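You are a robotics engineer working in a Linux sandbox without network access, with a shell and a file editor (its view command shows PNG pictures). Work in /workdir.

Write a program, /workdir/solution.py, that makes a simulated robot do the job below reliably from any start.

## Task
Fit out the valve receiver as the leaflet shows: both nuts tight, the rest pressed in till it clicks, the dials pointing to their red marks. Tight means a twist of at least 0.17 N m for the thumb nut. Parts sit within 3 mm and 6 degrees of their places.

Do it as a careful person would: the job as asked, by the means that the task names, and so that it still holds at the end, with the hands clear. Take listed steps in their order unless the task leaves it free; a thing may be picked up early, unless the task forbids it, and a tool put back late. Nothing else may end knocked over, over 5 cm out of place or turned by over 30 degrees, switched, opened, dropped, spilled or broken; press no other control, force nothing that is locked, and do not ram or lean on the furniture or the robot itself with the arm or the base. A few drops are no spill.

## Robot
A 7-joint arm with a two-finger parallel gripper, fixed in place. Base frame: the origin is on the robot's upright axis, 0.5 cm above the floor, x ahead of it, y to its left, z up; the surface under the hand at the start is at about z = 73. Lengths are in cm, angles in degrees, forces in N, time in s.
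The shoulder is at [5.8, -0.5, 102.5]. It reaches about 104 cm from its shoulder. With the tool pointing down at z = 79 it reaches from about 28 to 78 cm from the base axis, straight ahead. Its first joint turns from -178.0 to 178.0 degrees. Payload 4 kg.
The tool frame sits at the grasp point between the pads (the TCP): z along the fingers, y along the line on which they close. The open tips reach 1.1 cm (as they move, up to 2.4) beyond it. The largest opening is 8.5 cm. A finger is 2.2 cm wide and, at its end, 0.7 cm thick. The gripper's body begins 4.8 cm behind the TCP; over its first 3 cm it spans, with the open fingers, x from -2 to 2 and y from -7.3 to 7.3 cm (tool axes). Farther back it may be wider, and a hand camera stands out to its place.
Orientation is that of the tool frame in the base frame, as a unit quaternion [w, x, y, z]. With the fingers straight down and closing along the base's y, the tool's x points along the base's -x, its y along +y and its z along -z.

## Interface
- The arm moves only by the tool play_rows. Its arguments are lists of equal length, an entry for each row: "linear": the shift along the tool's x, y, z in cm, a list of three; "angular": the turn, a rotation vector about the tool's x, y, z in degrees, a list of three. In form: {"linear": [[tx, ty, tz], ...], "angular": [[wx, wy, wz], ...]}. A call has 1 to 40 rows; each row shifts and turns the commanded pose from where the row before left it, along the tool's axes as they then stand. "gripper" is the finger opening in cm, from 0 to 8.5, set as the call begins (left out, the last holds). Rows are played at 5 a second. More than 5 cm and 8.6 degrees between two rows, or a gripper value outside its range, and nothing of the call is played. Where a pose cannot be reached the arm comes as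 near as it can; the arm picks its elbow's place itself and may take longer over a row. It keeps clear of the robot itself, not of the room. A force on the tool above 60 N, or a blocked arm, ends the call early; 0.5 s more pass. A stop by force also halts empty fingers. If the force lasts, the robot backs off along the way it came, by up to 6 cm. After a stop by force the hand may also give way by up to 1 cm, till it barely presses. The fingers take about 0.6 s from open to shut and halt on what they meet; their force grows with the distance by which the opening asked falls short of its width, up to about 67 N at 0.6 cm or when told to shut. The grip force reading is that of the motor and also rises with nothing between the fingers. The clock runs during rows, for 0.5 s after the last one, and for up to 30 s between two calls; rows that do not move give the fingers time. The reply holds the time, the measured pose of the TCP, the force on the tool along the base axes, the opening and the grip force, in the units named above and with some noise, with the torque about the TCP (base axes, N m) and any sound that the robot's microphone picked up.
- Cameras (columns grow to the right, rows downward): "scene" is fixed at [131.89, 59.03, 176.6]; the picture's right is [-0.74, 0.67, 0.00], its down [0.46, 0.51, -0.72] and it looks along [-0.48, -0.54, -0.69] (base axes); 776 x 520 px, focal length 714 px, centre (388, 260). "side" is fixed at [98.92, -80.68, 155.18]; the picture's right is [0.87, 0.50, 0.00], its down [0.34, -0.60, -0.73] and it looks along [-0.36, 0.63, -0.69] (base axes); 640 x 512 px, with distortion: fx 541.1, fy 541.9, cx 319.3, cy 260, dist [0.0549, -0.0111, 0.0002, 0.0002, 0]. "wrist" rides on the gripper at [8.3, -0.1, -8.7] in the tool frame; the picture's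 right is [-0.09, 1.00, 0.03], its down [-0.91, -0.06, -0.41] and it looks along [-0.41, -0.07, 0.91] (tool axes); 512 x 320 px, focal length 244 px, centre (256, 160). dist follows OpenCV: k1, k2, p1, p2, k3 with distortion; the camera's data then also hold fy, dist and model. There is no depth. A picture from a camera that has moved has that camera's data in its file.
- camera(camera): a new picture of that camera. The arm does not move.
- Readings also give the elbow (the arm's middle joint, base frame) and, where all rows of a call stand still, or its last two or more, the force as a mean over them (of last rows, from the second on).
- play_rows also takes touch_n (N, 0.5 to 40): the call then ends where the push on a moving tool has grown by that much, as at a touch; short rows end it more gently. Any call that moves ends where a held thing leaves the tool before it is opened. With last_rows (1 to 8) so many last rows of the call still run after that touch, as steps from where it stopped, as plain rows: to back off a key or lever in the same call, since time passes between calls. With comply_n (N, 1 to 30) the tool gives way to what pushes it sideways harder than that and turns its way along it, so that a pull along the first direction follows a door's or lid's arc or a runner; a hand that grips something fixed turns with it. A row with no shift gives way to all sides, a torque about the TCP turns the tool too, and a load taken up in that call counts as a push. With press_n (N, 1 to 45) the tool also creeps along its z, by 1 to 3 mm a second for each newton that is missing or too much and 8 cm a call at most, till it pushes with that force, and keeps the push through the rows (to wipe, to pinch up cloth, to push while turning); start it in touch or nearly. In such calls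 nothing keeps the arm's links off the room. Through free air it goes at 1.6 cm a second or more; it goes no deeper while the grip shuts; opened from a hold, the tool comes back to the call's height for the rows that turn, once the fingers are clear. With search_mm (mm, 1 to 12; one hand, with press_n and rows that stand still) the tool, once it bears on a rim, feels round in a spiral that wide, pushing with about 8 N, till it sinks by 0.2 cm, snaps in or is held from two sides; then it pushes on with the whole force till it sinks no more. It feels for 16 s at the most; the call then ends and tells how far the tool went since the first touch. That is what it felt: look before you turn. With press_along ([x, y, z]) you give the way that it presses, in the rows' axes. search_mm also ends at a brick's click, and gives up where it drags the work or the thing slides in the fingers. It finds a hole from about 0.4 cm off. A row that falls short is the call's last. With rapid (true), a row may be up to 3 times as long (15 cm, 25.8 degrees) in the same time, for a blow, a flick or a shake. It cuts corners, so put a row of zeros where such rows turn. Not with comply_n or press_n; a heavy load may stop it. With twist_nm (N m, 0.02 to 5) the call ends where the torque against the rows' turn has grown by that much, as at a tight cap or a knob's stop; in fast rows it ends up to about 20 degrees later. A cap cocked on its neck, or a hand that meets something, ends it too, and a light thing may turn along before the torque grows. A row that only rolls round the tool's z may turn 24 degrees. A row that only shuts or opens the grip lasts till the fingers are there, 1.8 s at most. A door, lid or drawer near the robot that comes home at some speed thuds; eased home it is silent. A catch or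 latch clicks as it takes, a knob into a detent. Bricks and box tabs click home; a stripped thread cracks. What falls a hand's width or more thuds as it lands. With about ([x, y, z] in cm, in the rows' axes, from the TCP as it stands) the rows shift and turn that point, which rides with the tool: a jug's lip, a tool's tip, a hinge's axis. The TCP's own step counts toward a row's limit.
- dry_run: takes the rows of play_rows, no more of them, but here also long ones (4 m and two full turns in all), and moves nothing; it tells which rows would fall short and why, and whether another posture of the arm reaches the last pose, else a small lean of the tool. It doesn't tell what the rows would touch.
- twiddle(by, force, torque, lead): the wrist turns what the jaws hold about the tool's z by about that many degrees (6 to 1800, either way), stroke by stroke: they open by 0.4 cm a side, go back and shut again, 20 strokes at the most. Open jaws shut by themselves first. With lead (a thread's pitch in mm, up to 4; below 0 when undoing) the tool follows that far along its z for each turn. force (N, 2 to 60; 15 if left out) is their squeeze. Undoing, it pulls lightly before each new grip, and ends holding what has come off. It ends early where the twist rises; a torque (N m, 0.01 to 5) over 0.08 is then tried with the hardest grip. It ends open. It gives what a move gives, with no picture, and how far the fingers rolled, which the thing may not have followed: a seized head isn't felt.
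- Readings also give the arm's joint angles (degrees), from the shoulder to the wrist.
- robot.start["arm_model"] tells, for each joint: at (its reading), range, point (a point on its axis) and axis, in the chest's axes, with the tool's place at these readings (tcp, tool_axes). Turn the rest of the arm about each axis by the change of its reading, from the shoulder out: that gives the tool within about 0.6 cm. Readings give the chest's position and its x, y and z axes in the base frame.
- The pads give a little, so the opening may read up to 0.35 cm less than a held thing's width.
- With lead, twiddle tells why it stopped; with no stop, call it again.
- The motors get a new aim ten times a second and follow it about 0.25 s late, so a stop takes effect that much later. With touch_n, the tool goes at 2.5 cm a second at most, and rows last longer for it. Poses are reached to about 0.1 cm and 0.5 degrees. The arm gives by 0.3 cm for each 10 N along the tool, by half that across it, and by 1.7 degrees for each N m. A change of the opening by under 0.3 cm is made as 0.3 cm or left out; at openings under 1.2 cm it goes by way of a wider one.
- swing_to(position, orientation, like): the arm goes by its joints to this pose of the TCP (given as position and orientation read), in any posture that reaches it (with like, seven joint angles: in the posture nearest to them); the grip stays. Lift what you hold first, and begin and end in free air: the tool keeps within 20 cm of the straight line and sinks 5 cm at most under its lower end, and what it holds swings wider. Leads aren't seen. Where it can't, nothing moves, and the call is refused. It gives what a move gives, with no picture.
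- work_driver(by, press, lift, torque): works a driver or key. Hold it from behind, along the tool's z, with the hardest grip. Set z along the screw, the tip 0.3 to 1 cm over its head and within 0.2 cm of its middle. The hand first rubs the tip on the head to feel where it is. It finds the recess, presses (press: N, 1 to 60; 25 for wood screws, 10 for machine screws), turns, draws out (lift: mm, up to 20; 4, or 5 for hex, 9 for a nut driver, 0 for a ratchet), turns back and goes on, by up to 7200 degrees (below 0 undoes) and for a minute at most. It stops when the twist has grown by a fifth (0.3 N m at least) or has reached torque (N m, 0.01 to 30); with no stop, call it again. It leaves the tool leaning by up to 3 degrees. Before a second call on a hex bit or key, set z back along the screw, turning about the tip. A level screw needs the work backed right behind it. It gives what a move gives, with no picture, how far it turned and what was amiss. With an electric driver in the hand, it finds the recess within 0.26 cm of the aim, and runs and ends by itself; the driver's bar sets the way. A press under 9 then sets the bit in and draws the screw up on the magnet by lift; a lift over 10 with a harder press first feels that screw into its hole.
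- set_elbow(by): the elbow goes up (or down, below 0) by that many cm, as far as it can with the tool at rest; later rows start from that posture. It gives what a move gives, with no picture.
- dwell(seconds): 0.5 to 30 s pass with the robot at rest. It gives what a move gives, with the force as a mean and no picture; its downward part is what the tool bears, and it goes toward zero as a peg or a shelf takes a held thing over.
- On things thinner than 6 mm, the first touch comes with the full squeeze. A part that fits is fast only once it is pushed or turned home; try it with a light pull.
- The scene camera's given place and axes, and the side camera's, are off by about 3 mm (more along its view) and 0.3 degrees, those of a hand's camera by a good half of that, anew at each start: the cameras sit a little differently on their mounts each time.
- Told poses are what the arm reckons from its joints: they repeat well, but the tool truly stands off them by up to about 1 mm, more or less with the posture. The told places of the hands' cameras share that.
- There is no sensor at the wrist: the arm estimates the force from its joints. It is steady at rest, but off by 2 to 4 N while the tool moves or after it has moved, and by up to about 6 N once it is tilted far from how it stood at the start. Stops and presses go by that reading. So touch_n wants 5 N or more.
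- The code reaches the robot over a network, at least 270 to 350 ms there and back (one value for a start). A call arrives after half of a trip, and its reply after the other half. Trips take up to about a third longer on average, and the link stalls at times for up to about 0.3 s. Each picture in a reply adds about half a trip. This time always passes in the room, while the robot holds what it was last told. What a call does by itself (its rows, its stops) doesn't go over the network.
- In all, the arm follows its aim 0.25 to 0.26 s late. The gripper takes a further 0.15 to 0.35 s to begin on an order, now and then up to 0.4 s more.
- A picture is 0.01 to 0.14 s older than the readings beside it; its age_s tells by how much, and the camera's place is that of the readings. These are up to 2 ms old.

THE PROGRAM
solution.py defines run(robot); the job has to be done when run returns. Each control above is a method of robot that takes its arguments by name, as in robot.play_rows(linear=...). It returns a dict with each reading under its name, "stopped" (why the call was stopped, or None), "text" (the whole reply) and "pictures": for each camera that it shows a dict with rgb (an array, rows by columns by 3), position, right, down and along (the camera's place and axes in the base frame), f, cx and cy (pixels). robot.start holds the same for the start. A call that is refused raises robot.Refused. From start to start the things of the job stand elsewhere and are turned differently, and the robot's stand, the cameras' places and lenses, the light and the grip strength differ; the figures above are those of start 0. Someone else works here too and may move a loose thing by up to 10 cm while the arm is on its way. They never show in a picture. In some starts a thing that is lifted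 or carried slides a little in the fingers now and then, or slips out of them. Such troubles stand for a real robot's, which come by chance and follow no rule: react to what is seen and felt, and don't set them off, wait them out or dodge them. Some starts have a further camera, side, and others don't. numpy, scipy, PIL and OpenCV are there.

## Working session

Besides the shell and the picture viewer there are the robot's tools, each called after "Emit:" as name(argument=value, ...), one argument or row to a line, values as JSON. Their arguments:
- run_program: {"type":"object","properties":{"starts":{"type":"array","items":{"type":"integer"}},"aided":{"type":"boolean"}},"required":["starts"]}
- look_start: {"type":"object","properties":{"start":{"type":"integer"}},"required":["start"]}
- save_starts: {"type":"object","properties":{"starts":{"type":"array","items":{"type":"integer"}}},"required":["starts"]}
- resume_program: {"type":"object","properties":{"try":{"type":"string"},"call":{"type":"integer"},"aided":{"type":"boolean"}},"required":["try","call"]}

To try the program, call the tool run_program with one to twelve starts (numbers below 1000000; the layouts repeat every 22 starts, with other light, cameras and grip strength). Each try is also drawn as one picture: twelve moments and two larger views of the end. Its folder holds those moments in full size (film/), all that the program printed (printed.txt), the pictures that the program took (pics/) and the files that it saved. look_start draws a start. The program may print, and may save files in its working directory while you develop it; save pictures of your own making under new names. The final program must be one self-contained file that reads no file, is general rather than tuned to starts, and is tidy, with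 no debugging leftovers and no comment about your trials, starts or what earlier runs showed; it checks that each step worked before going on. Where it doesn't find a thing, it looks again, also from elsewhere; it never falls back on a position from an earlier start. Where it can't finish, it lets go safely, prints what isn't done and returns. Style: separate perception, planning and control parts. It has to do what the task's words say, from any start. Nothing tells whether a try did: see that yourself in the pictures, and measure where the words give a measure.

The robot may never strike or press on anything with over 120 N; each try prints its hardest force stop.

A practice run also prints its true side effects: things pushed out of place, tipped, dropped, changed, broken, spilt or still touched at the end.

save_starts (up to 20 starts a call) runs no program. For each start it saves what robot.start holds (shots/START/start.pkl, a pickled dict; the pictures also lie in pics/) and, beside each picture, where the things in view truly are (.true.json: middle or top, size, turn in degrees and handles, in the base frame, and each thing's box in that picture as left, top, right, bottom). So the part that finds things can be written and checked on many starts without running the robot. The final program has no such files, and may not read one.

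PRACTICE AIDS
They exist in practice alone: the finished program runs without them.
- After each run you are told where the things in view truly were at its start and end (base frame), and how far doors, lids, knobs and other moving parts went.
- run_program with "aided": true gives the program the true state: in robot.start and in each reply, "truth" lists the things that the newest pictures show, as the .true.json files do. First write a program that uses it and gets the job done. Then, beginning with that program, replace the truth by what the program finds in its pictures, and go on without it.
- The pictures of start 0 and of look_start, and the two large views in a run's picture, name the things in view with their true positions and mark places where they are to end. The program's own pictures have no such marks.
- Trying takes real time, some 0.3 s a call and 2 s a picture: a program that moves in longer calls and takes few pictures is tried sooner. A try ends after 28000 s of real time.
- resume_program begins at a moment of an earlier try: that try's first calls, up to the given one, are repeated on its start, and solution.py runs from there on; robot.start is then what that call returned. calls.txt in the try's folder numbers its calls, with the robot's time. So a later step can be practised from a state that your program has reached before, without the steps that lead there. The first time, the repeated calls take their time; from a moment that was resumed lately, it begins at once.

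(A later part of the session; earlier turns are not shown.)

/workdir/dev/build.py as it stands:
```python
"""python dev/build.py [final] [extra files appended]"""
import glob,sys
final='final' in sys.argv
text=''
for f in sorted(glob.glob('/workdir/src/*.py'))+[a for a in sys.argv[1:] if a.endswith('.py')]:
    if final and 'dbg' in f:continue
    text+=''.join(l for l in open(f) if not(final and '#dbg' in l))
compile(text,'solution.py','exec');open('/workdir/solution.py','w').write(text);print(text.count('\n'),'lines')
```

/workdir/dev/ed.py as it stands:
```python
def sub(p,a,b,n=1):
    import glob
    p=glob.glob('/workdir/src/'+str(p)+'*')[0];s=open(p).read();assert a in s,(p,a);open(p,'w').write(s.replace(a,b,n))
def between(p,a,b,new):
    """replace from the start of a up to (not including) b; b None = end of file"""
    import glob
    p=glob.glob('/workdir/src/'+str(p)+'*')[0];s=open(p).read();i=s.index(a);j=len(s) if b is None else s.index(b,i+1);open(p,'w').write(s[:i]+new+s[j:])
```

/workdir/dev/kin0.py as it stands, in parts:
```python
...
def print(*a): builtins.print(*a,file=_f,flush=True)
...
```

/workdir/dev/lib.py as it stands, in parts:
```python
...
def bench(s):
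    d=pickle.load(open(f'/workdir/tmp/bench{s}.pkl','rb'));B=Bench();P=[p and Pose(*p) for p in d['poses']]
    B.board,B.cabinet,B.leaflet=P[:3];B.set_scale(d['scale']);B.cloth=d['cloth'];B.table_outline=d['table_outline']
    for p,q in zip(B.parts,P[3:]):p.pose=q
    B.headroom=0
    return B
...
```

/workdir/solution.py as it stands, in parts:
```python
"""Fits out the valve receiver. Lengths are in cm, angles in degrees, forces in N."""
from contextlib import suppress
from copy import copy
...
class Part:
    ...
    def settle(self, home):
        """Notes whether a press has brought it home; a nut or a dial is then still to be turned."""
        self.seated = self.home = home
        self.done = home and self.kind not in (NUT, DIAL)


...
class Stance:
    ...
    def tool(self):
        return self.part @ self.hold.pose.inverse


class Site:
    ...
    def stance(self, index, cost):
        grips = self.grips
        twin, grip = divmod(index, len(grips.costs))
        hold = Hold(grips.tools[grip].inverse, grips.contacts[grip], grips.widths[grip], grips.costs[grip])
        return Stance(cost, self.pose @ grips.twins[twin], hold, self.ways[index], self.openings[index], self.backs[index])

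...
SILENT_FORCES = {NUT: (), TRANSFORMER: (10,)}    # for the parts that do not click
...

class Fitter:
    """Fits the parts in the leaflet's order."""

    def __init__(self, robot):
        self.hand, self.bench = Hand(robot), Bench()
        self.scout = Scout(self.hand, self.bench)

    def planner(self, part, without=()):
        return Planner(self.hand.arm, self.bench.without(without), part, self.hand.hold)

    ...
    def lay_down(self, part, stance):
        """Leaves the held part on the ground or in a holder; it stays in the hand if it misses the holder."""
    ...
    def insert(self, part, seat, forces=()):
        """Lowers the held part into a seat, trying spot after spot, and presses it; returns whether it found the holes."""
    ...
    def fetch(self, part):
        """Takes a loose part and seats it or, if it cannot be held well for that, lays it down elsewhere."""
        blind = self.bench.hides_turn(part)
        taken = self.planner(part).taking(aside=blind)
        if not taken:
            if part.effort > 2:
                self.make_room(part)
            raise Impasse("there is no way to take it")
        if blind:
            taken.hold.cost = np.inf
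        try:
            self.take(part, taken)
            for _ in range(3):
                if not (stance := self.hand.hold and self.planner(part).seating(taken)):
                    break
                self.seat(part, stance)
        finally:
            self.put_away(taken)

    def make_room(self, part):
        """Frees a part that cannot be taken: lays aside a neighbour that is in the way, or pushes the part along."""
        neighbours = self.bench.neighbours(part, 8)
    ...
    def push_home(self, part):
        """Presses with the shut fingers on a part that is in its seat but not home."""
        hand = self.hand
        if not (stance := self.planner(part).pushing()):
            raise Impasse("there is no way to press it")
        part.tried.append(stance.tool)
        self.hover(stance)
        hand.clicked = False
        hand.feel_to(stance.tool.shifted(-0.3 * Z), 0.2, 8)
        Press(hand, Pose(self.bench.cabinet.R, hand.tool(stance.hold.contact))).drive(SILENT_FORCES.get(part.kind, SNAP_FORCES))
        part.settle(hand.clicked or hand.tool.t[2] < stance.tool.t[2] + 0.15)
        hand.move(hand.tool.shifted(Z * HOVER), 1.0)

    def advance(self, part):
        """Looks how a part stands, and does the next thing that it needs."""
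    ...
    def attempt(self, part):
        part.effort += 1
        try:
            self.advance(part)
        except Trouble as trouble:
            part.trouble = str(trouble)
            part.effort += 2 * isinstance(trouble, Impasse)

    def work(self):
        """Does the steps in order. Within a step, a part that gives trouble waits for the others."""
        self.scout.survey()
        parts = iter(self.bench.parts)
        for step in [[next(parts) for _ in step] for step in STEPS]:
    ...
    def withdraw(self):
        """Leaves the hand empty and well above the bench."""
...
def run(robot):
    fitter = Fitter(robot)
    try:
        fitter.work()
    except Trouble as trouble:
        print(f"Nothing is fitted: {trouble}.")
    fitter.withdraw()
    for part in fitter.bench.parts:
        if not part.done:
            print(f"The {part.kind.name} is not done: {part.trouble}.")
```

View /workdir/tmp/a.png

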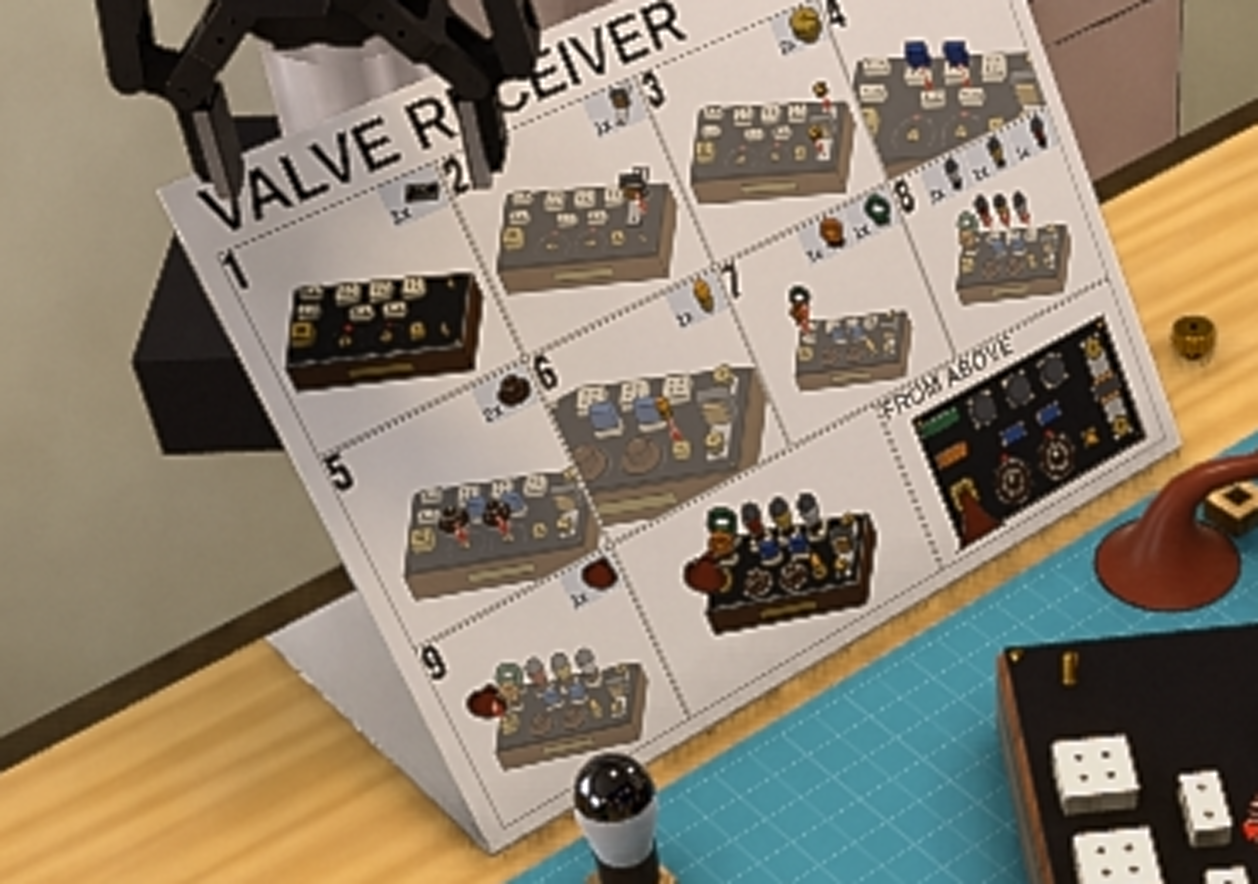

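```bash
cd /workdir && grep -v '#dbg' src/40_perception.py | head -c 29500
```

```text
# ======================================================================================
# Perception: the things on the bench
# ======================================================================================

NOMINAL_TABLE = 73.0
GONE, FOUND, CLEAR = 0.15, 0.35, 0.6


@dataclass(eq=False)
class Part:
    kind: Kind
    shape: Shape
    seat: tuple
    pose: Pose = None
    quality: float = 0.0
    last_seen: np.ndarray = None
    seated: bool = False
    home: bool = False
    done: bool = False
    effort: int = 0
    misses: int = 0
    presses: int = 0
    trouble: str = "it is not fast in its place"
    tried: list = field(default_factory=list)    # tool poses at which it has been handled without getting it seated

    @property
    def middle(self):
        return self.pose(self.shape.middle)

    @property
    def depth(self):
        return self.kind.depth * self.shape.scale

    def settle(self, home):
        """Notes whether a press has brought it home; a nut or a dial is then still to be turned."""
        self.seated = self.home = home
        self.done = home and self.kind not in (NUT, DIAL)


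def level_grid(centre, half, step):
    ticks = [np.arange(-h, h + step / 2, step) for h in np.broadcast_to(half, 2)]
    x, y = np.meshgrid(*ticks, indexing="ij")
    return np.dstack([x, y, 0 * x]) + centre


def vote_map(views, material, grid, known=(), within=None):
    """The vote for a material, from -1 to 1, at each point of a grid. Near views count most, known bodies not at all."""
    total, count = 0.0, 0.0
    for view in views:
        cells = view.cells(view.project(grid))
        weight = view.uncovered(known, within)[cells] * unit(view.camera.t - grid)[..., 2] ** 4
        total = total + view.vote(material)[cells] / 100 * weight
        count = count + weight
    return (total - 0.02) / (count + 0.02)


def peaks(values, grid, radius):
    """The strengths and grid points of blobs of about this radius."""
    cells = radius / norm((grid[0, 1] - grid[0, 0])[:2])
    blobs = cv2.GaussianBlur(values, (0, 0), 0.5 * cells) - 0.8 * cv2.GaussianBlur(values, (0, 0), 1.5 * cells)
    tops = (blobs >= cv2.dilate(blobs, np.ones((2 * int(cells) + 1,) * 2))) & (blobs > 0.04)
    return list(zip(blobs[tops], grid[tops]))


def strongest(finds, apart, count):
    """The points of the strongest finds, no two closer on the table than apart."""
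    points = []
    for _, point in sorted(finds, key=lambda find: -find[0]):
        if len(points) < count and all(norm((point - other)[:2]) > apart for other in points):
            points.append(point)
    return points


def spun(shape, middle, rest=np.eye(3), step=15):
    """Poses of a shape with its middle at a point, turned all the way round."""
    return [Pose(R @ rest, middle) @ Pose(t=-shape.middle) for R in turn(np.outer(np.arange(0, 360, step), Z))]


def spot_board(views):
    """The board's rough pose (either way round) from its colour, or None."""
    grid = level_grid((20, 0, NOMINAL_TABLE + 1.3), 95, 1.0)
    teal = (vote_map(views, "teal", grid) > 0).astype(np.uint8)
    teal = cv2.morphologyEx(teal, cv2.MORPH_OPEN, np.ones((3, 3)))
    groups = cv2.connectedComponents(cv2.dilate(teal, np.ones((35, 35))))[1] * teal
    if teal.sum() < 250:
        return None
    points = grid[groups == 1 + np.argmax(np.bincount(groups.ravel())[1:])]
    (x, y), (width, depth), angle = cv2.minAreaRect(points[:, :2].astype(np.float32))
    return Pose(turn(Z * (angle + 90 * (width < depth))), (x, y, grid[0, 0, 2]))


def quality(shape, pose, views, screens=()):
    """How well the views bear out a shape at a pose: about 1 for a clear find, about 0 for nothing."""
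    total = weight = 0.0
    for view in views:
        tracing = Tracing(shape, pose, view, screens)
        if len(tracing.points) > 5:
            colours = rough_scores(shape, pose.R[None], pose(shape.middle)[None], [view])[0, 0]
            total += tracing.share * (1.2 * tracing.evidence(pose) + 0.3 * colours + 0.4 * tracing.contrast(pose))
            weight += tracing.share
    return total / max(weight + 0.1, 1.0)


@dataclass
class Hold:
    """How a part sits in the hand: its pose and the pinch's middle in the tool frame."""
    pose: Pose
    contact: np.ndarray
    width: float
    cost: float
    expected: Pose = None
    doubt: float = 3.0    # by how many degrees the part may be tipped from where it is expected


def squeezed(part, hold):
    """The pose in the hand into which the closing pads bring a part; None if they get no firm hold of it."""
    closing, scale = hold.pose.R[1], part.shape.scale
    gaps = [norm(hold.pose(pinch.point * scale) - hold.contact) for pinch in part.kind.pinches]
    lines = [(pinch, side * axis) for pinch, gap in zip(part.kind.pinches, gaps) if gap == min(gaps)
             for axis in pinch.axes or [unit(closing * [1, 1, 0])] for side in (1, -1)]
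    pinch, axis = max(lines, key=lambda line: line[1] @ closing)
    if angle_between(axis, closing) > 25 or np.isinf(pinch.cost):
        return None
    pose = hold.pose.turned(turn_onto(hold.pose.R @ axis, Y), hold.contact)
    return pose.shifted(-Y * pose(pinch.point * scale)[1])


def refit_hold(part, hold, view):
    """Measures how a part sits in the hand; returns the quality of the fit and whether the part has slid."""
    def fitted(start, slide, tip):
        along = unit(start.axis * [1, 0, 1] + Z * 1e-6)
        frame = Pose(np.c_[np.cross(Y, along), Y, along], hold.contact)
        doubt = [slide, 0.05, slide, min(tip, 1.5), tip, 0.01 if part.kind.is_round else min(tip, 1.5), 0.015]
        fit = fit_edges(part.shape, start, views, doubt, frame=frame)
        eye = views[0].camera.t
        as_seen = Pose(fit.pose.R, eye + (fit.pose.t - eye) / fit.growth)
        tipped = angle_between(fit.pose.axis, hold.expected.axis) / hold.doubt
        shifted = norm(fit.pose(hold.expected.inverse(hold.contact)) - hold.contact)
        return quality(part.shape, as_seen, views) - min(0.016 * tipped, 0.2) - 0.1 * shifted, fit.pose

    views = [view.from_tool()]
    mark, hold.pose = fitted(hold.expected, 0.06, hold.doubt)
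    across_sight = unit(np.cross(Y, hold.contact - views[0].camera.t))
    others = [fitted(hold.expected.shifted(across_sight * slide), 0.08, 3) for slide in (-0.7, -0.35, 0.35, 0.7)]
    if mark < CLEAR:
        others += [fitted(hold.expected.turned(turn(Y * tip), hold.contact), 0.08, 5) for tip in (-36, -24, -12, 12, 24, 36)]
    if max(mark, *(other_mark for other_mark, _ in others)) < FOUND:
        others += [fitted(fit_roughly(part.shape, [hold.pose], views, [0.5, 0.05, 0.5], [spread, 25, spread])[1], 0.3, 8)
                   for spread in (2, 15)]
    other_mark, other = max(others, key=first)
    slid = other_mark > max(mark + 0.2, FOUND)
    if slid:
        mark, hold.pose, hold.expected, hold.doubt = other_mark, other, other, Hold.doubt
    x, _, z = hold.pose(np.array([pinch.point for pinch in part.kind.pinches]) * part.shape.scale).T
    if np.maximum(np.abs(x) - 1.1, z - tip_reach(hold.width)).min() > 0.3:    # it is at the very edge of the pads
        hold.cost = np.inf
    part.pose = view.tool @ hold.pose
    return mark, slid


def follow(shape, pose, views, near, tilt, screens):
    """Fits a large thing that may have been pushed or rocked a little, with the most care near a point."""
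    def fitted(start, reaches):
        return fit_edges(shape, start, views, [0.2, 0.2, 0.1, tilt, tilt, 0.5], reaches, screens, Pose(t=near))

    fit = fitted(pose, (6, 5, 4, 3, 2, 1.5))
    if fit.support < 0.36:
        starts = [pose.shifted(level(angle) * 0.6) for angle in range(0, 360, 60)]
        starts += [pose.turned(turn(Z * angle), near) for angle in (-12, -8, -4, 4, 8, 12)]
        starts += [pose.turned(turn(unit(np.cross(Z, near - pose.t)) * angle), pose(Z * shape.bounds[0]))
                   for angle in (-3, -1.5, 1.5, 3) if tilt > 0.1]
        other = max((fitted(start, (12, 9, 6, 4, 3, 2, 1.5)) for start in starts), key=lambda fit: fit.support)
        if other.support > fit.support + 0.03:
            return other
    return fit


class Bench:
    """Where everything on the table is."""

    def __init__(self):
        self.scale, self.table = 1.0, NOMINAL_TABLE
        self.board = self.cabinet = self.leaflet = None
        self.board_shape = self.holder_shape = self.cabinet_shape = self.table_outline = None
        self.leaflet_shape = Shape(leaflet_solids(), spacing=1.2)
        self.cloth = np.empty((0, 3))
        self.parts = []
        self.headroom = 28    # how high over the table there may be things that are not yet known

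    def place(self, frame, seat):
        return frame @ Pose(turn(Z * seat[3]), np.array(seat[:3]) * self.scale)

    def holders(self, kind):
        """The poses in which a kind of part can stand in the holders on the board."""
        return [self.place(self.board, (*seat, 0)) for kinds, seat in HOLDERS if kind in kinds]

    def holder_at(self, kind, pose):
        """The holder in which a part with this pose stands, or None."""
        return next((holder for holder in self.holders(kind) if norm(pose.t - holder.t) < 0.5 and pose.axis[2] > 0.98), None)

    def base(self, point):
        return self.cabinet if self.over_cabinet(point) else self.board

    def ground(self, points):
        """The height of the table or the board under each point."""
        on_board = (np.abs(self.board.inverse(points))[..., :2] < self.board_shape.bounds[1, :2]).all(-1)
        return np.where(on_board, self.board.t[2], self.table)

    def safe_ground(self, points):
        return np.full(points.shape[:-1], self.table + self.headroom) if self.headroom else self.ground(points)

    def on_table(self, points):
        sides = ConvexHull(self.table_outline[:, :2]).equations
        return (points[..., :2] @ sides[:, :2].T + sides[:, 2] < 0).all(-1)

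    def nearest_edge(self, point):
        """The way in from the table's edge that is nearest to a point, and how far in the point lies."""
        x, y, offset = max(ConvexHull(self.table_outline[:, :2]).equations, key=lambda side: side @ [*point[:2], 1])
        return -np.array([x, y, 0]), -(x * point[0] + y * point[1] + offset)

    def over_cabinet(self, points, margin=0.0):
        return (np.abs(self.cabinet.inverse(points))[..., :2] < self.cabinet_shape.bounds[1, :2] + margin).all(-1)

    def screens(self, but=None, near=None):
        """The bodies that may hide something (near a point) from a camera."""
        return [(self.cabinet_shape, self.cabinet), (self.leaflet_shape, self.leaflet)] + [
            (part.shape, part.pose) for part in self.parts if part.pose and part is not but
            and (near is None or 1.0 < norm(part.middle - near) < part.shape.radius + 6)]

    @property
    def lost(self):
        return [part for part in self.parts if not part.pose]

    @property
    def loose(self):
        return [part for part in self.parts if part.pose and not part.seated]

    def neighbours(self, part, gap):
        """The loose parts near a part, the nearest first."""
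        gaps = {other: norm(other.middle - part.middle) - other.shape.radius for other in self.loose if other is not part}
        return sorted((other for other in gaps if gaps[other] < gap), key=gaps.get)

    def without(self, parts):
        bench = copy(self)
        bench.parts = [part for part in self.parts if part not in parts]
        return bench

    def obstacles(self, but=None):
        """Points on all that the arm has to keep clear of."""
        bodies = [(self.holder_shape, self.board)] + self.screens(but)
        cloth = [self.cloth + shift for shift in product((-0.4, 0.4), (-0.4, 0.4), [1])]
        return np.vstack([pose(shape.cloud) for shape, pose in bodies if pose] + cloth)

    def find_board(self, views):
        """Finds the board, and with it the table's height and the size of the whole kit."""
        rough = spot_board(views)
        if rough is None:
            return False
        best = None
        for scale, half_turn in product((0.93, 0.97, 1.01), (0, 180)):
            shape = Shape(board_solids(), scale, 0.9)
            pose = rough @ Pose(turn(Z * half_turn))
            for reaches in ((20, 14, 10, 7), (5, 3, 2, 1.5)):
                fit = fit_edges(shape, pose, views, [3, 3, 1, 0.01, 0.01, 3, 0.03], reaches)
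                pose, scale = fit.pose, scale * fit.growth
                shape = Shape(board_solids(), scale, 0.9)
            if best is None or fit.support > best[0]:
                best = fit.support, pose, scale
        support, self.board, scale = best
        self.set_scale(scale)
        return support > 0.25

    def set_scale(self, scale):
        self.scale, self.table = scale, self.board.t[2] - 0.8 * scale
        self.board_shape = Shape(board_solids(), self.scale, 0.5)
        self.holder_shape = Shape(board_solids()[1:], self.scale)
        self.cabinet_shape = Shape(cabinet_solids(), self.scale, 0.5)
        shapes = {kind: Shape(kind.solids, self.scale) for step in STEPS for kind, _ in step}
        self.parts = [Part(kind, shapes[kind], seat) for step in STEPS for kind, seat in step]

    def find_leaflet(self, views):
        """The leaflet stands along the board's edge."""
        beside = self.board @ Pose(t=(0, 13, self.table - self.board.t[2]))
        _, moved = fit_roughly(self.leaflet_shape, [beside], views, [3, 3, 0], [0, 0, 6])
        fits = [fit_edges(self.leaflet_shape, pose, views, [2, 2, 0.01, 0.01, 0.01, 3], (6, 4, 3, 2), frame=pose)
                for pose in (beside, moved)]
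        self.leaflet = max(fits, key=lambda fit: fit.support).pose

    def find_cloth(self, views):
        """Points that fill the space where all views show purple cloth."""
        plan = self.board(level_grid((0, 0, 0), (80, 40), 1.5)).reshape(-1, 3)
        plan = plan[vote_map(views, "purple", plan) > -0.2]
        points = np.vstack([plan + Z * height for height in np.arange(0, 12, 1.5)])
        self.cloth = points[vote_map(views, "purple", points) > 0.3] if len(plan) > 20 else points[:0]

    def find_cabinet(self, views):
        """Finds the black panel with the white sockets."""
        def fitted(pose):
            return fit_edges(shape, pose, seen, [1, 1, 1, 3, 3, 5], (6, 4, 3, 2, 1.5))

        shape = self.cabinet_shape
        grid = level_grid((*self.board.t[:2], self.board.t[2] + 5.4 * self.scale), 55, 1.5)
        black = vote_map(views, "black", grid, [(self.leaflet_shape, self.leaflet)], self.table_outline)
        for point in strongest(peaks(black, grid, 10), 8, 4) + [grid.mean((0, 1))]:
            seen = self.views_of(point, views, [])
            seeds = np.array_split(spun(shape, point + Z * shape.middle[2], step=10), 6)
            best = max((fitted(fit_roughly(shape, group, seen, [3, 3, 0.3], [1, 1, 10])[1]) for group in seeds),
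                       key=lambda fit: fit.support)
            best = max((fitted(self.place(best.pose, (slip, 0, 0, angle))) for slip in (-5.5, 0, 5.5) for angle in (0, 180)),
                       key=lambda fit: fit.support)
            fitted_parts = [(part.shape, self.place(best.pose, part.seat)) for part in self.parts if part.seated]
            if quality(shape, best.pose, seen, fitted_parts) > 0.85 - 0.015 * len(fitted_parts):
                self.move_cabinet(best.pose)
                return True
        return False

    def views_of(self, point, views, screens, count=3):
        """The nearest views that show a point well."""
        around = point + 1.2 * np.array([X, Y, -X, -Y])
        clear = [view for view in views if view.shows(around).all() and not any(
            shape.hides(pose.inverse(point[None] + Z), pose.inverse(view.camera.t))[0] for shape, pose in screens)]
        return sorted(clear, key=lambda view: norm(view.camera.t - point))[:count]

    def floor(self, points):
        return np.where(self.over_cabinet(points), self.cabinet.t[2], self.ground(points))

    def oddness(self, part, pose):
        """A penalty for a pose in which the part would float, sink into the bench or stand on edge."""
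        points = pose(part.shape.vertices)
        clearance = (points[:, 2] - (self.floor if self.over_cabinet(points).all() else self.ground)(points)).min()
        ups = [R[2] for R in turn(np.array([0 * Z, *part.kind.rests]))]
        if part.kind.period == 180:
            lean = min(angle_between(np.abs(pose.R[2]), np.abs(up)) for up in ups)
        else:
            lean = min(abs(angle_between(pose.axis, Z) - angle_between(up, Z)) for up in ups)
        propped = max(0.6, 0.05 * part.shape.radius ** 2)
        return max(0.8 * (-0.3 - clearance), 0.3 * (clearance - propped), 0) + min((lean / 80) ** 2, 0.15)

    def resting(self, part, cue):
        """The ways in which a part may rest on level ground with one material's middle over the origin."""
        points, labels, names = part.shape.patches
        key = points[labels == names.index(cue)].mean(0)
        return [Pose(rest, -rest @ key - Z * ((part.shape.vertices - key) @ rest[2]).min())
                for rest in turn(np.array([0 * Z, *part.kind.rests]))], key

    def fitted(self, part, pose, views, screens=(), reaches=(3, 2, 1.5), tilt=5):
        """The (quality, pose) of a part after its edges are fitted."""
        pose = fit_edges(part.shape, pose, views, [0.3] * 3 + [tilt, tilt, 5], reaches, screens,
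                         Pose(t=pose(part.shape.middle))).pose
        return quality(part.shape, pose, views, screens) - self.oddness(part, pose), pose

    def sharpen(self, part, pose, views, screens):
        """The best (quality, pose) among a pose, tipped versions of it and those that look much the same.

        A pose in which the part stands or lies flat is taken if it is nearly as good.
        """
        def best_of(poses, tilt=5):
            return max((self.fitted(part, pose, views, screens, (4, 3, 2, 1.5, 1.2), tilt) for pose in poses), key=first)

        body = part.shape.solids[0].bounds.mean(0)
        _, pose = best_of([pose] + [pose.turned(turn(level(a) * 14), pose(body)) for a in (0, 120, 240)])
        twins = [pose @ Pose().turned(turn(vector), body) for vector in part.kind.twins]
        if len(twins) > 3:
            twins.sort(key=lambda twin: -quality(part.shape, twin, views))
        mark, pose = best_of([pose] + twins[:3])
        up = max((pose.R @ axis for axis in ([Z, Y, -Y] if part.kind.period == 180 else [Z])), key=lambda axis: axis[2])
        if angle_between(up, Z) < 25:
            flat_mark, flat = best_of([pose.turned(turn_onto(up, Z), pose(body))], 0.01)
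            if flat_mark > mark - 0.05:
                return max(mark, flat_mark), flat
        return mark, pose

    def tumbled(self, part, middle, views, screens):
        """The best (quality, pose) of a part near a point, however it is turned."""
        seeds = [Pose(R, middle) @ Pose(t=-part.shape.middle) for R in Rotation.random(1200, 0).as_matrix()]
        poses = [fit_roughly(part.shape, group, views, [0.15 * part.shape.radius] * 3, [12] * 3)[1]
                 for group in np.array_split(seeds, 60)]
        finds = sorted((self.fitted(part, pose, views, screens) for pose in poses), key=first)
        return max((self.sharpen(part, pose, views, screens) for _, pose in finds[-4:]), key=first)

    def candidates(self, part, views, cue, point):
        """The (quality, pose, views) of a part for each way in which it may rest at a point."""
        seen = self.views_of(point, views, self.screens(part, point))
        for rest in self.resting(part, cue)[0] if seen else []:
            seeds = [Pose(R, (*point[:2], self.floor(point))) @ rest for R in turn(np.outer(range(0, 360, 10), Z))]
            score, pose = fit_roughly(part.shape, seeds, seen, np.array([0.2, 0.2, 0.1]) * part.shape.radius,
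                                      [7, 7, 15], give_up=0.05)
            if score > 0.2:
                yield *self.fitted(part, pose, seen), seen

    def askew(self, part, views, grid):
        """The (quality, pose, views) of a part that may lean on something, at the likeliest places."""
        for point in self.places(part, part.kind.cues[0], views, grid, 2):
            screens = self.screens(part, point)
            if len(seen := self.views_of(point, views, screens)) > 1:
                yield *self.tumbled(part, point, seen, screens), seen

    def in_holders(self, part, views, centre, radius):
        """The (quality, pose, views) of a part for each holder near a point in which it may stand."""
        for pose in self.holders(part.kind):
            middle = pose(part.shape.middle)
            if norm((middle - centre)[:2]) < radius and (seen := self.views_of(middle, views, self.screens(part, middle))):
                yield *self.fitted(part, pose, seen), seen

    def is_free(self, part, pose):
        """Whether a part could be at a pose without being inside something else."""
        points = pose(part.shape.skin(0.5)[0])
        points = points[points[:, 2] > points[:, 2].min() + 0.4]
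        return not any(shape.holds(placed.inverse(points), margin).mean() > 0.3 for shape, placed, margin in [
            (self.holder_shape, self.board, 0.15), *[(*body, 0.3) for body in self.screens(part)]])

    def places(self, part, cue, views, grid, count):
        """Where over a grid of points, on the table or on the cabinet, one of the part's materials shows."""
        x, y, _ = np.moveaxis(self.leaflet.inverse(grid), -1, 0)
        on_cabinet = grid[0, 0, 2] > self.table + 3
        open_table = (self.over_cabinet(grid) == on_cabinet) & ((np.abs(x) > 21) | (y < 0.5)) & (
            cv2.blur(vote_map(views, "purple", grid + Z), (5, 5)) < -0.2)
        rests, key = self.resting(part, cue)
        known = self.screens()[int(on_cabinet):] + [(self.holder_shape, self.board)] * (cue in ("amber", "brass", "yellow"))
        finds = []
        for height in {round(rest(key)[2] + 0.5 + extra) for rest, extra in [(rests[0], 1), *product(rests, [0])]}:
            votes = np.maximum(vote_map(views, cue, grid + Z * height, known, self.table_outline), -0.2) + 0.2
            finds += peaks(votes * open_table, grid + Z * height, min(0.55 * part.shape.radius, 2.2))
        return strongest(finds, 1.5, count)

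    def find_parts(self, parts, views, centre, half, on_cabinet=False, fallen=None):
        """Looks for these parts round a point, the large ones first and the clearest finds first."""
        height = self.cabinet.t[2] - 0.4 if on_cabinet else self.table + 0.4
        grid = Pose(self.board.R, (*centre[:2], height))(level_grid((0, 0, 0), half, 0.5))
        for part in parts:
            part.pose, part.quality = None, 0.0
        tried = {}
        leaning = next((list(self.askew(part, views, grid)) for part in parts if part.kind is fallen), [])
        for size, needed in ((3.5, CLEAR), (2.5, CLEAR), (0, CLEAR), (2.5, FOUND), (0, FOUND)):
            wanted = [part for part in parts if part.pose is None and part.shape.radius > size * self.scale]
            finds = []
            for kind, part in {part.kind: part for part in wanted}.items():
                finds += [(kind, *find) for find in self.in_holders(part, views, centre, norm(np.ones(2) * half))]
                finds += [(kind, *find) for find in leaning if kind is fallen]
                for cue in kind.cues:
                    for point in self.places(part, cue, views, grid, 4 if needed == CLEAR else 12):
                        if (kind, cue, *point) not in tried:
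                            tried[kind, cue, *point] = list(self.candidates(part, views, cue, point))
                        finds += [(kind, *find) for find in tried[kind, cue, *point]]
            for kind, mark, pose, seen in sorted(finds, key=lambda find: -find[1]):
                part = next((part for part in wanted if part.kind is kind and part.pose is None), None)
                if part and mark > needed - 0.15 and self.is_free(part, pose):
                    mark, pose = self.sharpen(part, pose, seen, self.screens(part, pose(part.shape.middle)))
                    if mark > needed:
                        part.pose, part.quality = pose, mark

    def find_table(self, views):
        """The outline of the wood round the board."""
        grid = Pose(self.board.R, (*self.board.t[:2], self.table))(level_grid((0, 0, 0), (70, 45), 1.0))
        wood = sum(np.pad(view.table / 50 - 1, 1)[view.cells(view.project(grid))] * view.shows(grid) for view in views)
        beside_board = (np.abs(self.board.inverse(grid))[..., :2] < self.board_shape.bounds[1, :2] + 5).all(-1)
        areas = cv2.connectedComponents(cv2.morphologyEx(((wood > 0) | beside_board).astype(np.uint8),
                                                         cv2.MORPH_OPEN, np.ones((3, 3))))[1]
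        inside = grid[areas == areas[70, 45]]
        self.table_outline = inside[ConvexHull(inside[:, :2]).vertices]

    def find_fixtures(self, views):
        """Finds all but the parts."""
        if not self.find_board(views):
            return False
        self.find_table(views)
        self.find_leaflet(views)
        self.find_cloth(views)
        if not self.find_cabinet(views):
            return False
        self.headroom = 14
        return True

    def recheck(self, parts, views):
        """Measures anew those of some parts that the views show; one that is no longer there counts as lost."""
        for part in parts:
            screens = self.screens(part, part.middle)
            if len(seen := self.views_of(part.middle, views, screens)) > 1:
                part.last_seen = part.middle
                part.quality, pose = self.sharpen(part, part.pose, seen, screens)
                part.pose = pose if part.quality > GONE else None

    def refit(self, part, views):
        """Finds a part anew in close views of the place where it was, and its neighbours with it."""
        part.last_seen = middle = part.middle
        self.recheck(self.neighbours(part, 6), views)
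        mark, pose = self.sharpen(part, part.pose, views, self.screens(part, middle))
        self.find_parts([part], views, middle, 4 if mark > CLEAR else 14, self.over_cabinet(middle))
        if mark > max(part.quality, FOUND):
            part.pose, part.quality = pose, mark
        if part.quality < 0.9:
            mark, pose = self.tumbled(part, part.middle if part.pose else middle, views, self.screens(part, middle))
            if mark > max(part.quality + 0.03, FOUND) and self.is_free(part, pose):
                part.pose, part.quality = pose, mark
        self.find_parts([other for other in self.lost if other is not part], views, middle, 12)
        if part.pose and (holder := self.holder_at(part.kind, part.pose)):
            part.pose = part.pose.shifted(Z * (holder.t - part.pose.t))
        if part.pose and part.kind in VALVES:
            if socket := self.socket_of(part):
                part.pose = Pose(turn_onto(socket.axis, part.pose.axis) @ socket.R, part.pose.t)
            else:
                part.pose = fit_roll(part.shape, part.pose, views)

    def socket_of(self, part):
        """The holder or seat in which a part stands, if any."""
        return self.seat(part) if self.is_in_seat(part) else self.holder_at(part.kind, part.pose)

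    def hides_turn(self, part):
        """Whether it cannot be seen how a part is turned: so it is with a valve that stands on its pins."""
        return part.kind in VALVES and part.pose.axis[2] > 0.7 and not self.socket_of(part)

    def confirm(self, part, view):
        """Corrects a part's pose by a last view from the hand over it; False if it is no longer there."""
        screens = self.screens(part, part.middle)
        part.pose = fit_edges(part.shape, part.pose, [view], [0.1, 0.1, 0.02, 0.3, 0.3, 0.5, 0.015],
                              screens=screens, frame=Pose(t=part.middle)).pose
        return quality(part.shape, part.pose, [view], screens) > GONE

    def refit_board(self, views, near):
        fit = follow(self.board_shape, self.board, views, near, 0.001, self.screens())
        if fit.support > 0.2:
            self.board, self.table = fit.pose, fit.pose.t[2] - 0.8 * self.scale

    def refit_cabinet(self, views, near):
        """Measures the cabinet anew, with the most care near a point; False if the views show that it is not there."""
        screens = [(part.shape, part.pose) for part in self.parts if part.pose and self.over_cabinet(part.middle, 3)]
        share = max(Tracing(self.cabinet_shape, self.cabinet, view, screens).share for view in views)
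        if share < (0.05 if self.over_cabinet(near) else 0.25):
            return True
        fit = follow(self.cabinet_shape, self.cabinet, views, near, 0.2, screens)
        if fit.support > 0.15:
            self.move_cabinet(fit.pose)
        return fit.support > 0.15 or share < 0.2

    def seat(self, part):
        return self.place(self.cabinet, part.seat)

    def misfit(self, part):
        """A part's pose relative to its seat."""
        return self.seat(part).inverse @ part.pose

    def is_in_seat(self, part):
        misfit = self.misfit(part)
        return norm(misfit.t[:2]) < 0.3 and abs(misfit.t[2]) < 0.75 * part.depth and angle_between(misfit.axis, Z) < 10

    def move_cabinet(self, pose):
        self.cabinet = pose
        for part in self.parts:
            if part.seated:
                part.pose = self.place(pose, 
```

```bash
cd /workdir && cat src/10_geometry.py src/20_models.py src/30_vision.py src/50_space.py | grep -v '#dbg' | grep -E '#|"""' | sed 's/^ *//' | cut -c1-150
```

```text
"""Fits out the valve receiver. Lengths are in cm, angles in degrees, forces in N."""
# ======================================================================================
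# Geometry
# ======================================================================================
"""The matrix (or matrices) of a rotation vector in degrees."""
"""The smallest rotation that takes direction a to direction b."""
"""The horizontal unit vector with this heading."""
"""The eight corners of a box given by its lowest and highest one."""
"""Unit vectors spread evenly over the sphere."""
"""Indices drawn evenly in proportion to the weights."""
"""A rigid placement with axes R and origin t; calling it places points."""
"""A row of placements."""
"""A skin stretched over rings of vertices, with a material for each band between two."""
"""Both ends of each edge, the normals of the two faces there, and their materials."""
"""Points spread evenly over the surface, with their normals and materials."""
"""For each band, the planes (normal, offset) that enclose it."""
"""A block that stands on the point foot."""
"""A turned shape, from (radius, height) pairs going up."""
"""A flat round mark or the mouth of a hole."""
"""A rigid body made of solids: what a camera sees of it and what a hand may hit."""
"""Points on the surface, with their normals and materials; flat marks cover what they lie on."""
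"""For each of the DIRECTIONS, surface points that face it, and their materials.
"""
"""For each of the DIRECTIONS, the starts and then the ends of SKETCH pieces of the outline."""
"""Clouds of vertices whose convex hulls make up the body."""
"""Whether each point lies in the body, or within the margin of it."""
"""Whether the body lies between each point and the eye."""
"""Short pieces of the edges seen from the eye: middles, spans and the material left of each."""
# ======================================================================================
# What the hand, the cabinet and the parts look like
# ======================================================================================
# The ranges of hue, saturation and value in which each material shows.
"""How far the finger tips stand beyond the TCP."""
"""Both fingers as boxes (low corner, high corner) in the tool frame."""
"""The rest of the hand: finger links, housing, cable box, wrist camera and the arm's own camera."""
"""The pads, each a rubber sheet on a plate with rounded tip corners."""
"""The horn's mouth opens along +x; each station is (x, z, bend, radius)."""
"""A place where the pads can hold a part, and the lines along which they get a firm hold there."""
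axes: list = None     # None for any line across a round part
cost: float = 0.0     # infinite where the hold is only good enough for moving the part
"""A sort of part. Its frame has z up when it is fitted, and its origin where it meets its seat."""
cues: list        # the materials that give it away
period: int       # the turn about z that leaves it the same; 0 for any
rests: list       # turns from upright into the ways it may lie
twins: list       # turns about its body's middle that leave it looking much the same
depth: float = 1.0    # how far it goes into or onto its seat
play: float = 2.0     # by how much it may be turned and still go in; 0 where its turn does not matter
# The leaflet's steps in order; for each part its seat (x, y, z, turn) on the cabinet.
# The holders on the board in which parts can stand: which kinds they take, and their seats.
# ======================================================================================
# Perception: pictures, and the fitting of shapes to them
# ======================================================================================
"""The wrist camera's pose in the tool frame, as told and as calibrated."""
"""One picture together with the pose of its camera."""
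"""The same picture with the tool frame as its world."""
"""Whether points lie in the picture and not behind the fingers."""
"""The pixels covered by the convex hulls of these clouds of points."""
"""Which cells of a map of votes show neither these placed shapes nor the fingers."""
"""Lightness and two colour differences, scaled so that equal steps are equally telling."""
"""For each pixel, from 0 to 100, whether it has the wood colour that rules the picture's middle."""
"""For eight directions and each pixel, from 0 to 100, whether an edge runs that way close by."""
"""For each pixel, from 0 to 1, whether it has this material's colour."""
"""For each pixel, from -100 to 100, whether it speaks for this material; 0 where nothing is seen."""
"""The rows and columns of pixels in a map of votes."""
"""Along each normal, the distance to the most likely edge and how clear it is (0 to 1)."""
"""The edges of a shape that one view should show, and their match with the picture."""
"""Pixel distances to the picture's edges, their change with a shift, lengths and clarity."""
"""How much more of the outline lies on edges than chance gives, relative to its rim's length."""
"""From -1 to 1, how well each material's colour ends where its outline does."""
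"""A fitted pose, the share of edges that the pictures bear out, and what stays uncertain."""
"""Moves a shape until its edges lie on those in the views.
"""
"""How well the views' colours (-1 to 1) and edges (0 to 1) suit a shape, for many placements."""
"""The best score near the seed poses and its pose, by a narrowing random search."""
"""For each of the ROLLS about its axis, by how much a valve's pins cover pixels unlike those round them."""
"""A valve's pose, turned about its axis to where the views show its pins."""
"""The wrist camera's true pose in the tool frame, from where its pictures show the pads."""
# ======================================================================================
# Planning: the arm's postures and the room that it has
# ======================================================================================
"""The arm's kinematics, with the elbow kept up."""
"""The joint angles for each tool pose, for both ways of turning the wrist."""
"""The elbows, wrists and tool poses for rows of joint angles."""
"""Points along the middle of the links, for rows of joint angles."""
"""Poses straight above others, drawn in as far as the arm's length demands."""
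"""The cost of postures near the joints' limits or with a straight wrist; infinite past the limits."""
"""Points over the outside of a body made of boxes."""
"""One finger and the rest of the hand as boxes, with some room round all but the pad."""
"""Points close together on the pads, and farther apart on the rest of the hand."""
"""A map of the heights of all that stands round a point."""
"""For each set of points, how far it could sink if everything were wider by the margin."""
"""The free space over the bench, with one part (the one being handled) left out."""
"""A finer relief round a point."""
"""The poses by which the hand lifts a part; one at the table's edge is first drawn in, close over the top."""
"""How to get to a goal: a pose to rise to, and the posture to swing to before coming down; or None."""
"""The postures at which to break a swing so that the tool keeps near a straight line in each leg."""
"""A tool pose and wrist way for seeing a point from a wanted side, but not as the other views do; or None."""
```

```bash
cd /workdir && grep -v '#dbg' src/65_scout.py
```

```text
# ======================================================================================
# Control: looking round
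# ======================================================================================

SLANT = 0.7


class Scout:
    """Takes the wrist camera to where it has to look, and keeps the bench up to date."""

    def __init__(self, hand, bench):
        self.hand, self.bench = hand, bench

    def room(self):
        return Room(self.hand.arm, self.bench, self.hand.part)

    def aim(self, room, point, distance, others=(), sides=(Z,)):
        """Points the camera at a place, as far as the arm gets."""
        hand = self.hand
        if viewpoint := room.viewpoint(hand.mount.true, point, distance, hand.joints, others, sides):
            with suppress(Trouble):
                hand.travel(room, *viewpoint)
                if not hand.hold and hand.opening < 1.5:
                    hand.grip(8.5)

    def look_at(self, room, point, distance, others=(), sides=(Z,)):
        self.aim(room, point, distance, others, sides)
        return self.hand.look()

    def look_round(self, point, distance):
        """Two views of a point from different sides."""
        room = self.room()
        view = self.look_at(room, point, distance)
        return [view, self.look_at(room, point, distance, [view])]

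    def sweep(self, slant):
        """Views all over the table: from straight above, or slanting in toward the cabinet."""
        bench, room, views = self.bench, self.room(), []
        cells = [(column - 2.5, row * (-1) ** column) for column in range(6) for row in (-1, 0, 1)]
        points = [bench.board((15 + 5 * slant) * (X * x + Y * y)) for x, y in cells if slant or abs(x) > 1 or y < 1]
        for point in min(points, points[::-1], key=lambda order: norm(order[0] - self.hand.tool.t)):
            outward = unit((point - bench.cabinet.t) * [1, 1, 0])
            views.append(self.look_at(room, point, 27, sides=[unit(Z + slant * outward)]))
        return views

    def survey(self):
        """Finds the board, the leaflet, the cabinet and as many of the parts as it can."""
        hand, bench, room = self.hand, self.bench, self.room()
        rough = spot_board([View(hand.picture("scene"))]) or spot_board(
            [self.look_at(room, level(angle) * 55 + Z * NOMINAL_TABLE, 48) for angle in range(-75, 76, 30)])
        for across in (0, -10, 10) if rough else ():
            pictures = []
            for along in range(-40, 41, 16):
                self.aim(room, rough(X * along + Y * across), 40)
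                pictures.append(hand.picture("wrist"))
            hand.mount = calibrate_mount(hand.mount.told, pictures, hand.opening)
            if bench.find_fixtures([View(picture, hand.mount, hand.opening) for picture in pictures]):
                break
        else:
            raise Impasse("the board and the cabinet were not found")
        for slant in (0, SLANT):
            if bench.lost:
                views = self.sweep(slant)
                bench.find_parts(bench.lost, views, bench.board.t, (58, 34))
        bench.headroom = 0

    def follow(self, views, near):
        """Measures the board and the cabinet near a point; False if that was not there and had to be looked for."""
        bench = self.bench
        if not bench.over_cabinet(near):
            bench.refit_board(views, near)
        if bench.refit_cabinet(views, near):
            return True
        if not any(bench.find_cabinet(self.look_round(bench.cabinet.t, distance)) for distance in (34, 45)):
            raise Trouble("the cabinet is not where it was")
        return False

    def check_cabinet(self, near):
        """Measures the cabinet from two sides."""
        views = self.look_round(self.bench.cabinet.t, 28)
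        self.follow(views, near)

    def search(self, part):
        """Looks for a lost part round the place where it was last seen, then all over the table."""
        def found(views, centre, half):
            bench.recheck(bench.loose, views)
            for on_cabinet in (False, True):
                bench.find_parts(bench.lost, views, centre, half, on_cabinet, part.kind)
            return part.pose

        bench = self.bench
        if part.last_seen is not None:
            below = np.append(part.last_seen[:2], bench.floor(part.last_seen))
            if found(self.look_round(below, 28), below, 28):
                return
        part.effort += 2
        if not any(found(self.sweep(slant), bench.board.t, (64, 40)) for slant in (0, SLANT)):
            raise Impasse("it is nowhere to be seen")

    def close_views(self, part):
        """Views of a part from close by; of a lying valve also one of its pins."""
        pose, middle, room = part.pose, part.middle, self.room()
        views = self.look_round(middle, 13 + part.shape.radius)
        if part.kind in VALVES and pose.axis[2] < 0.7:
            views.append(self.look_at(room, pose.t, 16, sides=[unit(Z - pose.axis)]))
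        self.follow(views, middle)
        return views

    def inspect(self, part):
        """Measures a loose part from close by."""
        for _ in range(3):
            if not part.pose:
                self.search(part)
            views = self.close_views(part)
            self.bench.refit(part, views)
            if part.pose and norm(part.middle - part.last_seen) < 3:
                return
        raise Trouble("it is not where it seemed to be")
```

```bash
cd /workdir && python - <<'E'
import sys; sys.path.insert(0,'dev')
from ed import *
sub('10','from contextlib import suppress','from contextlib import contextmanager, suppress')
sub('70','''class Fitter:
''','''@contextmanager
def noting_setbacks(part):
    """Lets the work go on after a step with a part has failed, or a fit or a plan has had no solution."""
    try:
        yield
    except (Trouble, ValueError) as trouble:
        log('TROUBLE', trouble)  #dbg
        print(f"Setback with the {part.kind.name}: {trouble}.")
        part.trouble = str(trouble)
        part.effort += 2 * isinstance(trouble, Impasse)


class Fitter:
''')
sub('70','''                with suppress(Trouble):
                    self.lay_down(part, stance)''','''                with noting_setbacks(part):
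                    self.lay_down(part, stance)''')
sub('70','''        try:
            self.advance(part)
        except Trouble as trouble:
            log('TROUBLE', trouble)  #dbg
            part.trouble = str(trouble)
            part.effort += 2 * isinstance(trouble, Impasse)
        except Exception:  #dbg
            import traceback; log('!CRASH', traceback.format_exc()); part.effort += 4  #dbg
''','''        with noting_setbacks(part):
            self.advance(part)
''')
sub('70','''        part.settle(hand.clicked or hand.tool.t[2] < stance.tool.t[2] + 0.15)
''','''        part.settle(hand.clicked or hand.tool.t[2] < stance.tool.t[2] + 0.15)
        if part.home and not hand.clicked and part.kind not in SILENT_FORCES:
            print(f"The {part.kind.name} is fully down, but no click was heard.")
''')
sub('70','''    fitter.withdraw()
    for part in fitter.bench.parts:
        if not part.done:
            print(f"The {part.kind.name} is not done: {part.trouble}.")''','''    finally:
        fitter.withdraw()
        for part in fitter.bench.parts:
            if not part.done:
                print(f"The {part.kind.name} is not done: {part.trouble}.")''')
E
python dev/build.py final && python dev/lint.py && diff tmp/solution_029.py solution.py; python -c "import solution" && rm -rf __pycache__ tmp/src_run030 && cp -r src tmp/src_run030 && cp solution.py tmp/solution_030.py; python -c "print([s%22 for s in [22007,44009,66012,88013,110014,132017,154018,176019,198020,220021,242000,264016]])"
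```

```text
2735 lines
odd attrs {'Refused', 'play_rows', 'equations', 'query', 'swing_to'}
long lines []
2c2
< from contextlib import suppress
---
> from contextlib import contextmanager, suppress
2409a2410,2420
> @contextmanager
> def noting_setbacks(part):
>     """Lets the work go on after a step with a part has failed, or a fit or a plan has had no solution."""
>     try:
>         yield
>     except (Trouble, ValueError) as trouble:
>         print(f"Setback with the {part.kind.name}: {trouble}.")
>         part.trouble = str(trouble)
>         part.effort += 2 * isinstance(trouble, Impasse)
> 
> 
2478c2489
<                 with suppress(Trouble):
---
>                 with noting_setbacks(part):
2672a2684,2685
>         if part.home and not hand.clicked and part.kind not in SILENT_FORCES:
>             print(f"The {part.kind.name} is fully down, but no click was heard.")
2692c2705
<         try:
---
>         with noting_setbacks(part):
2694,2696d2706
<         except Trouble as trouble:
<             part.trouble = str(trouble)
<             part.effort += 2 * isinstance(trouble, Impasse)
2721,2724c2731,2735
<     fitter.withdraw()
<     for part in fitter.bench.parts:
<         if not part.done:
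<             print(f"The {part.kind.name} is not done: {part.trouble}.")
---
>     finally:
>         fitter.withdraw()
>         for part in fitter.bench.parts:
>             if not part.done:
>                 print(f"The {part.kind.name} is not done: {part.trouble}.")
[7, 9, 12, 13, 14, 17, 18, 19, 20, 21, 0, 16]
```

```bash
cd /workdir && cmp solution.py tmp/solution_030.py && echo "solution.py is the 030 build" && ls -d runs/03* 2>/dev/null
```

```text
solution.py is the 030 build
```

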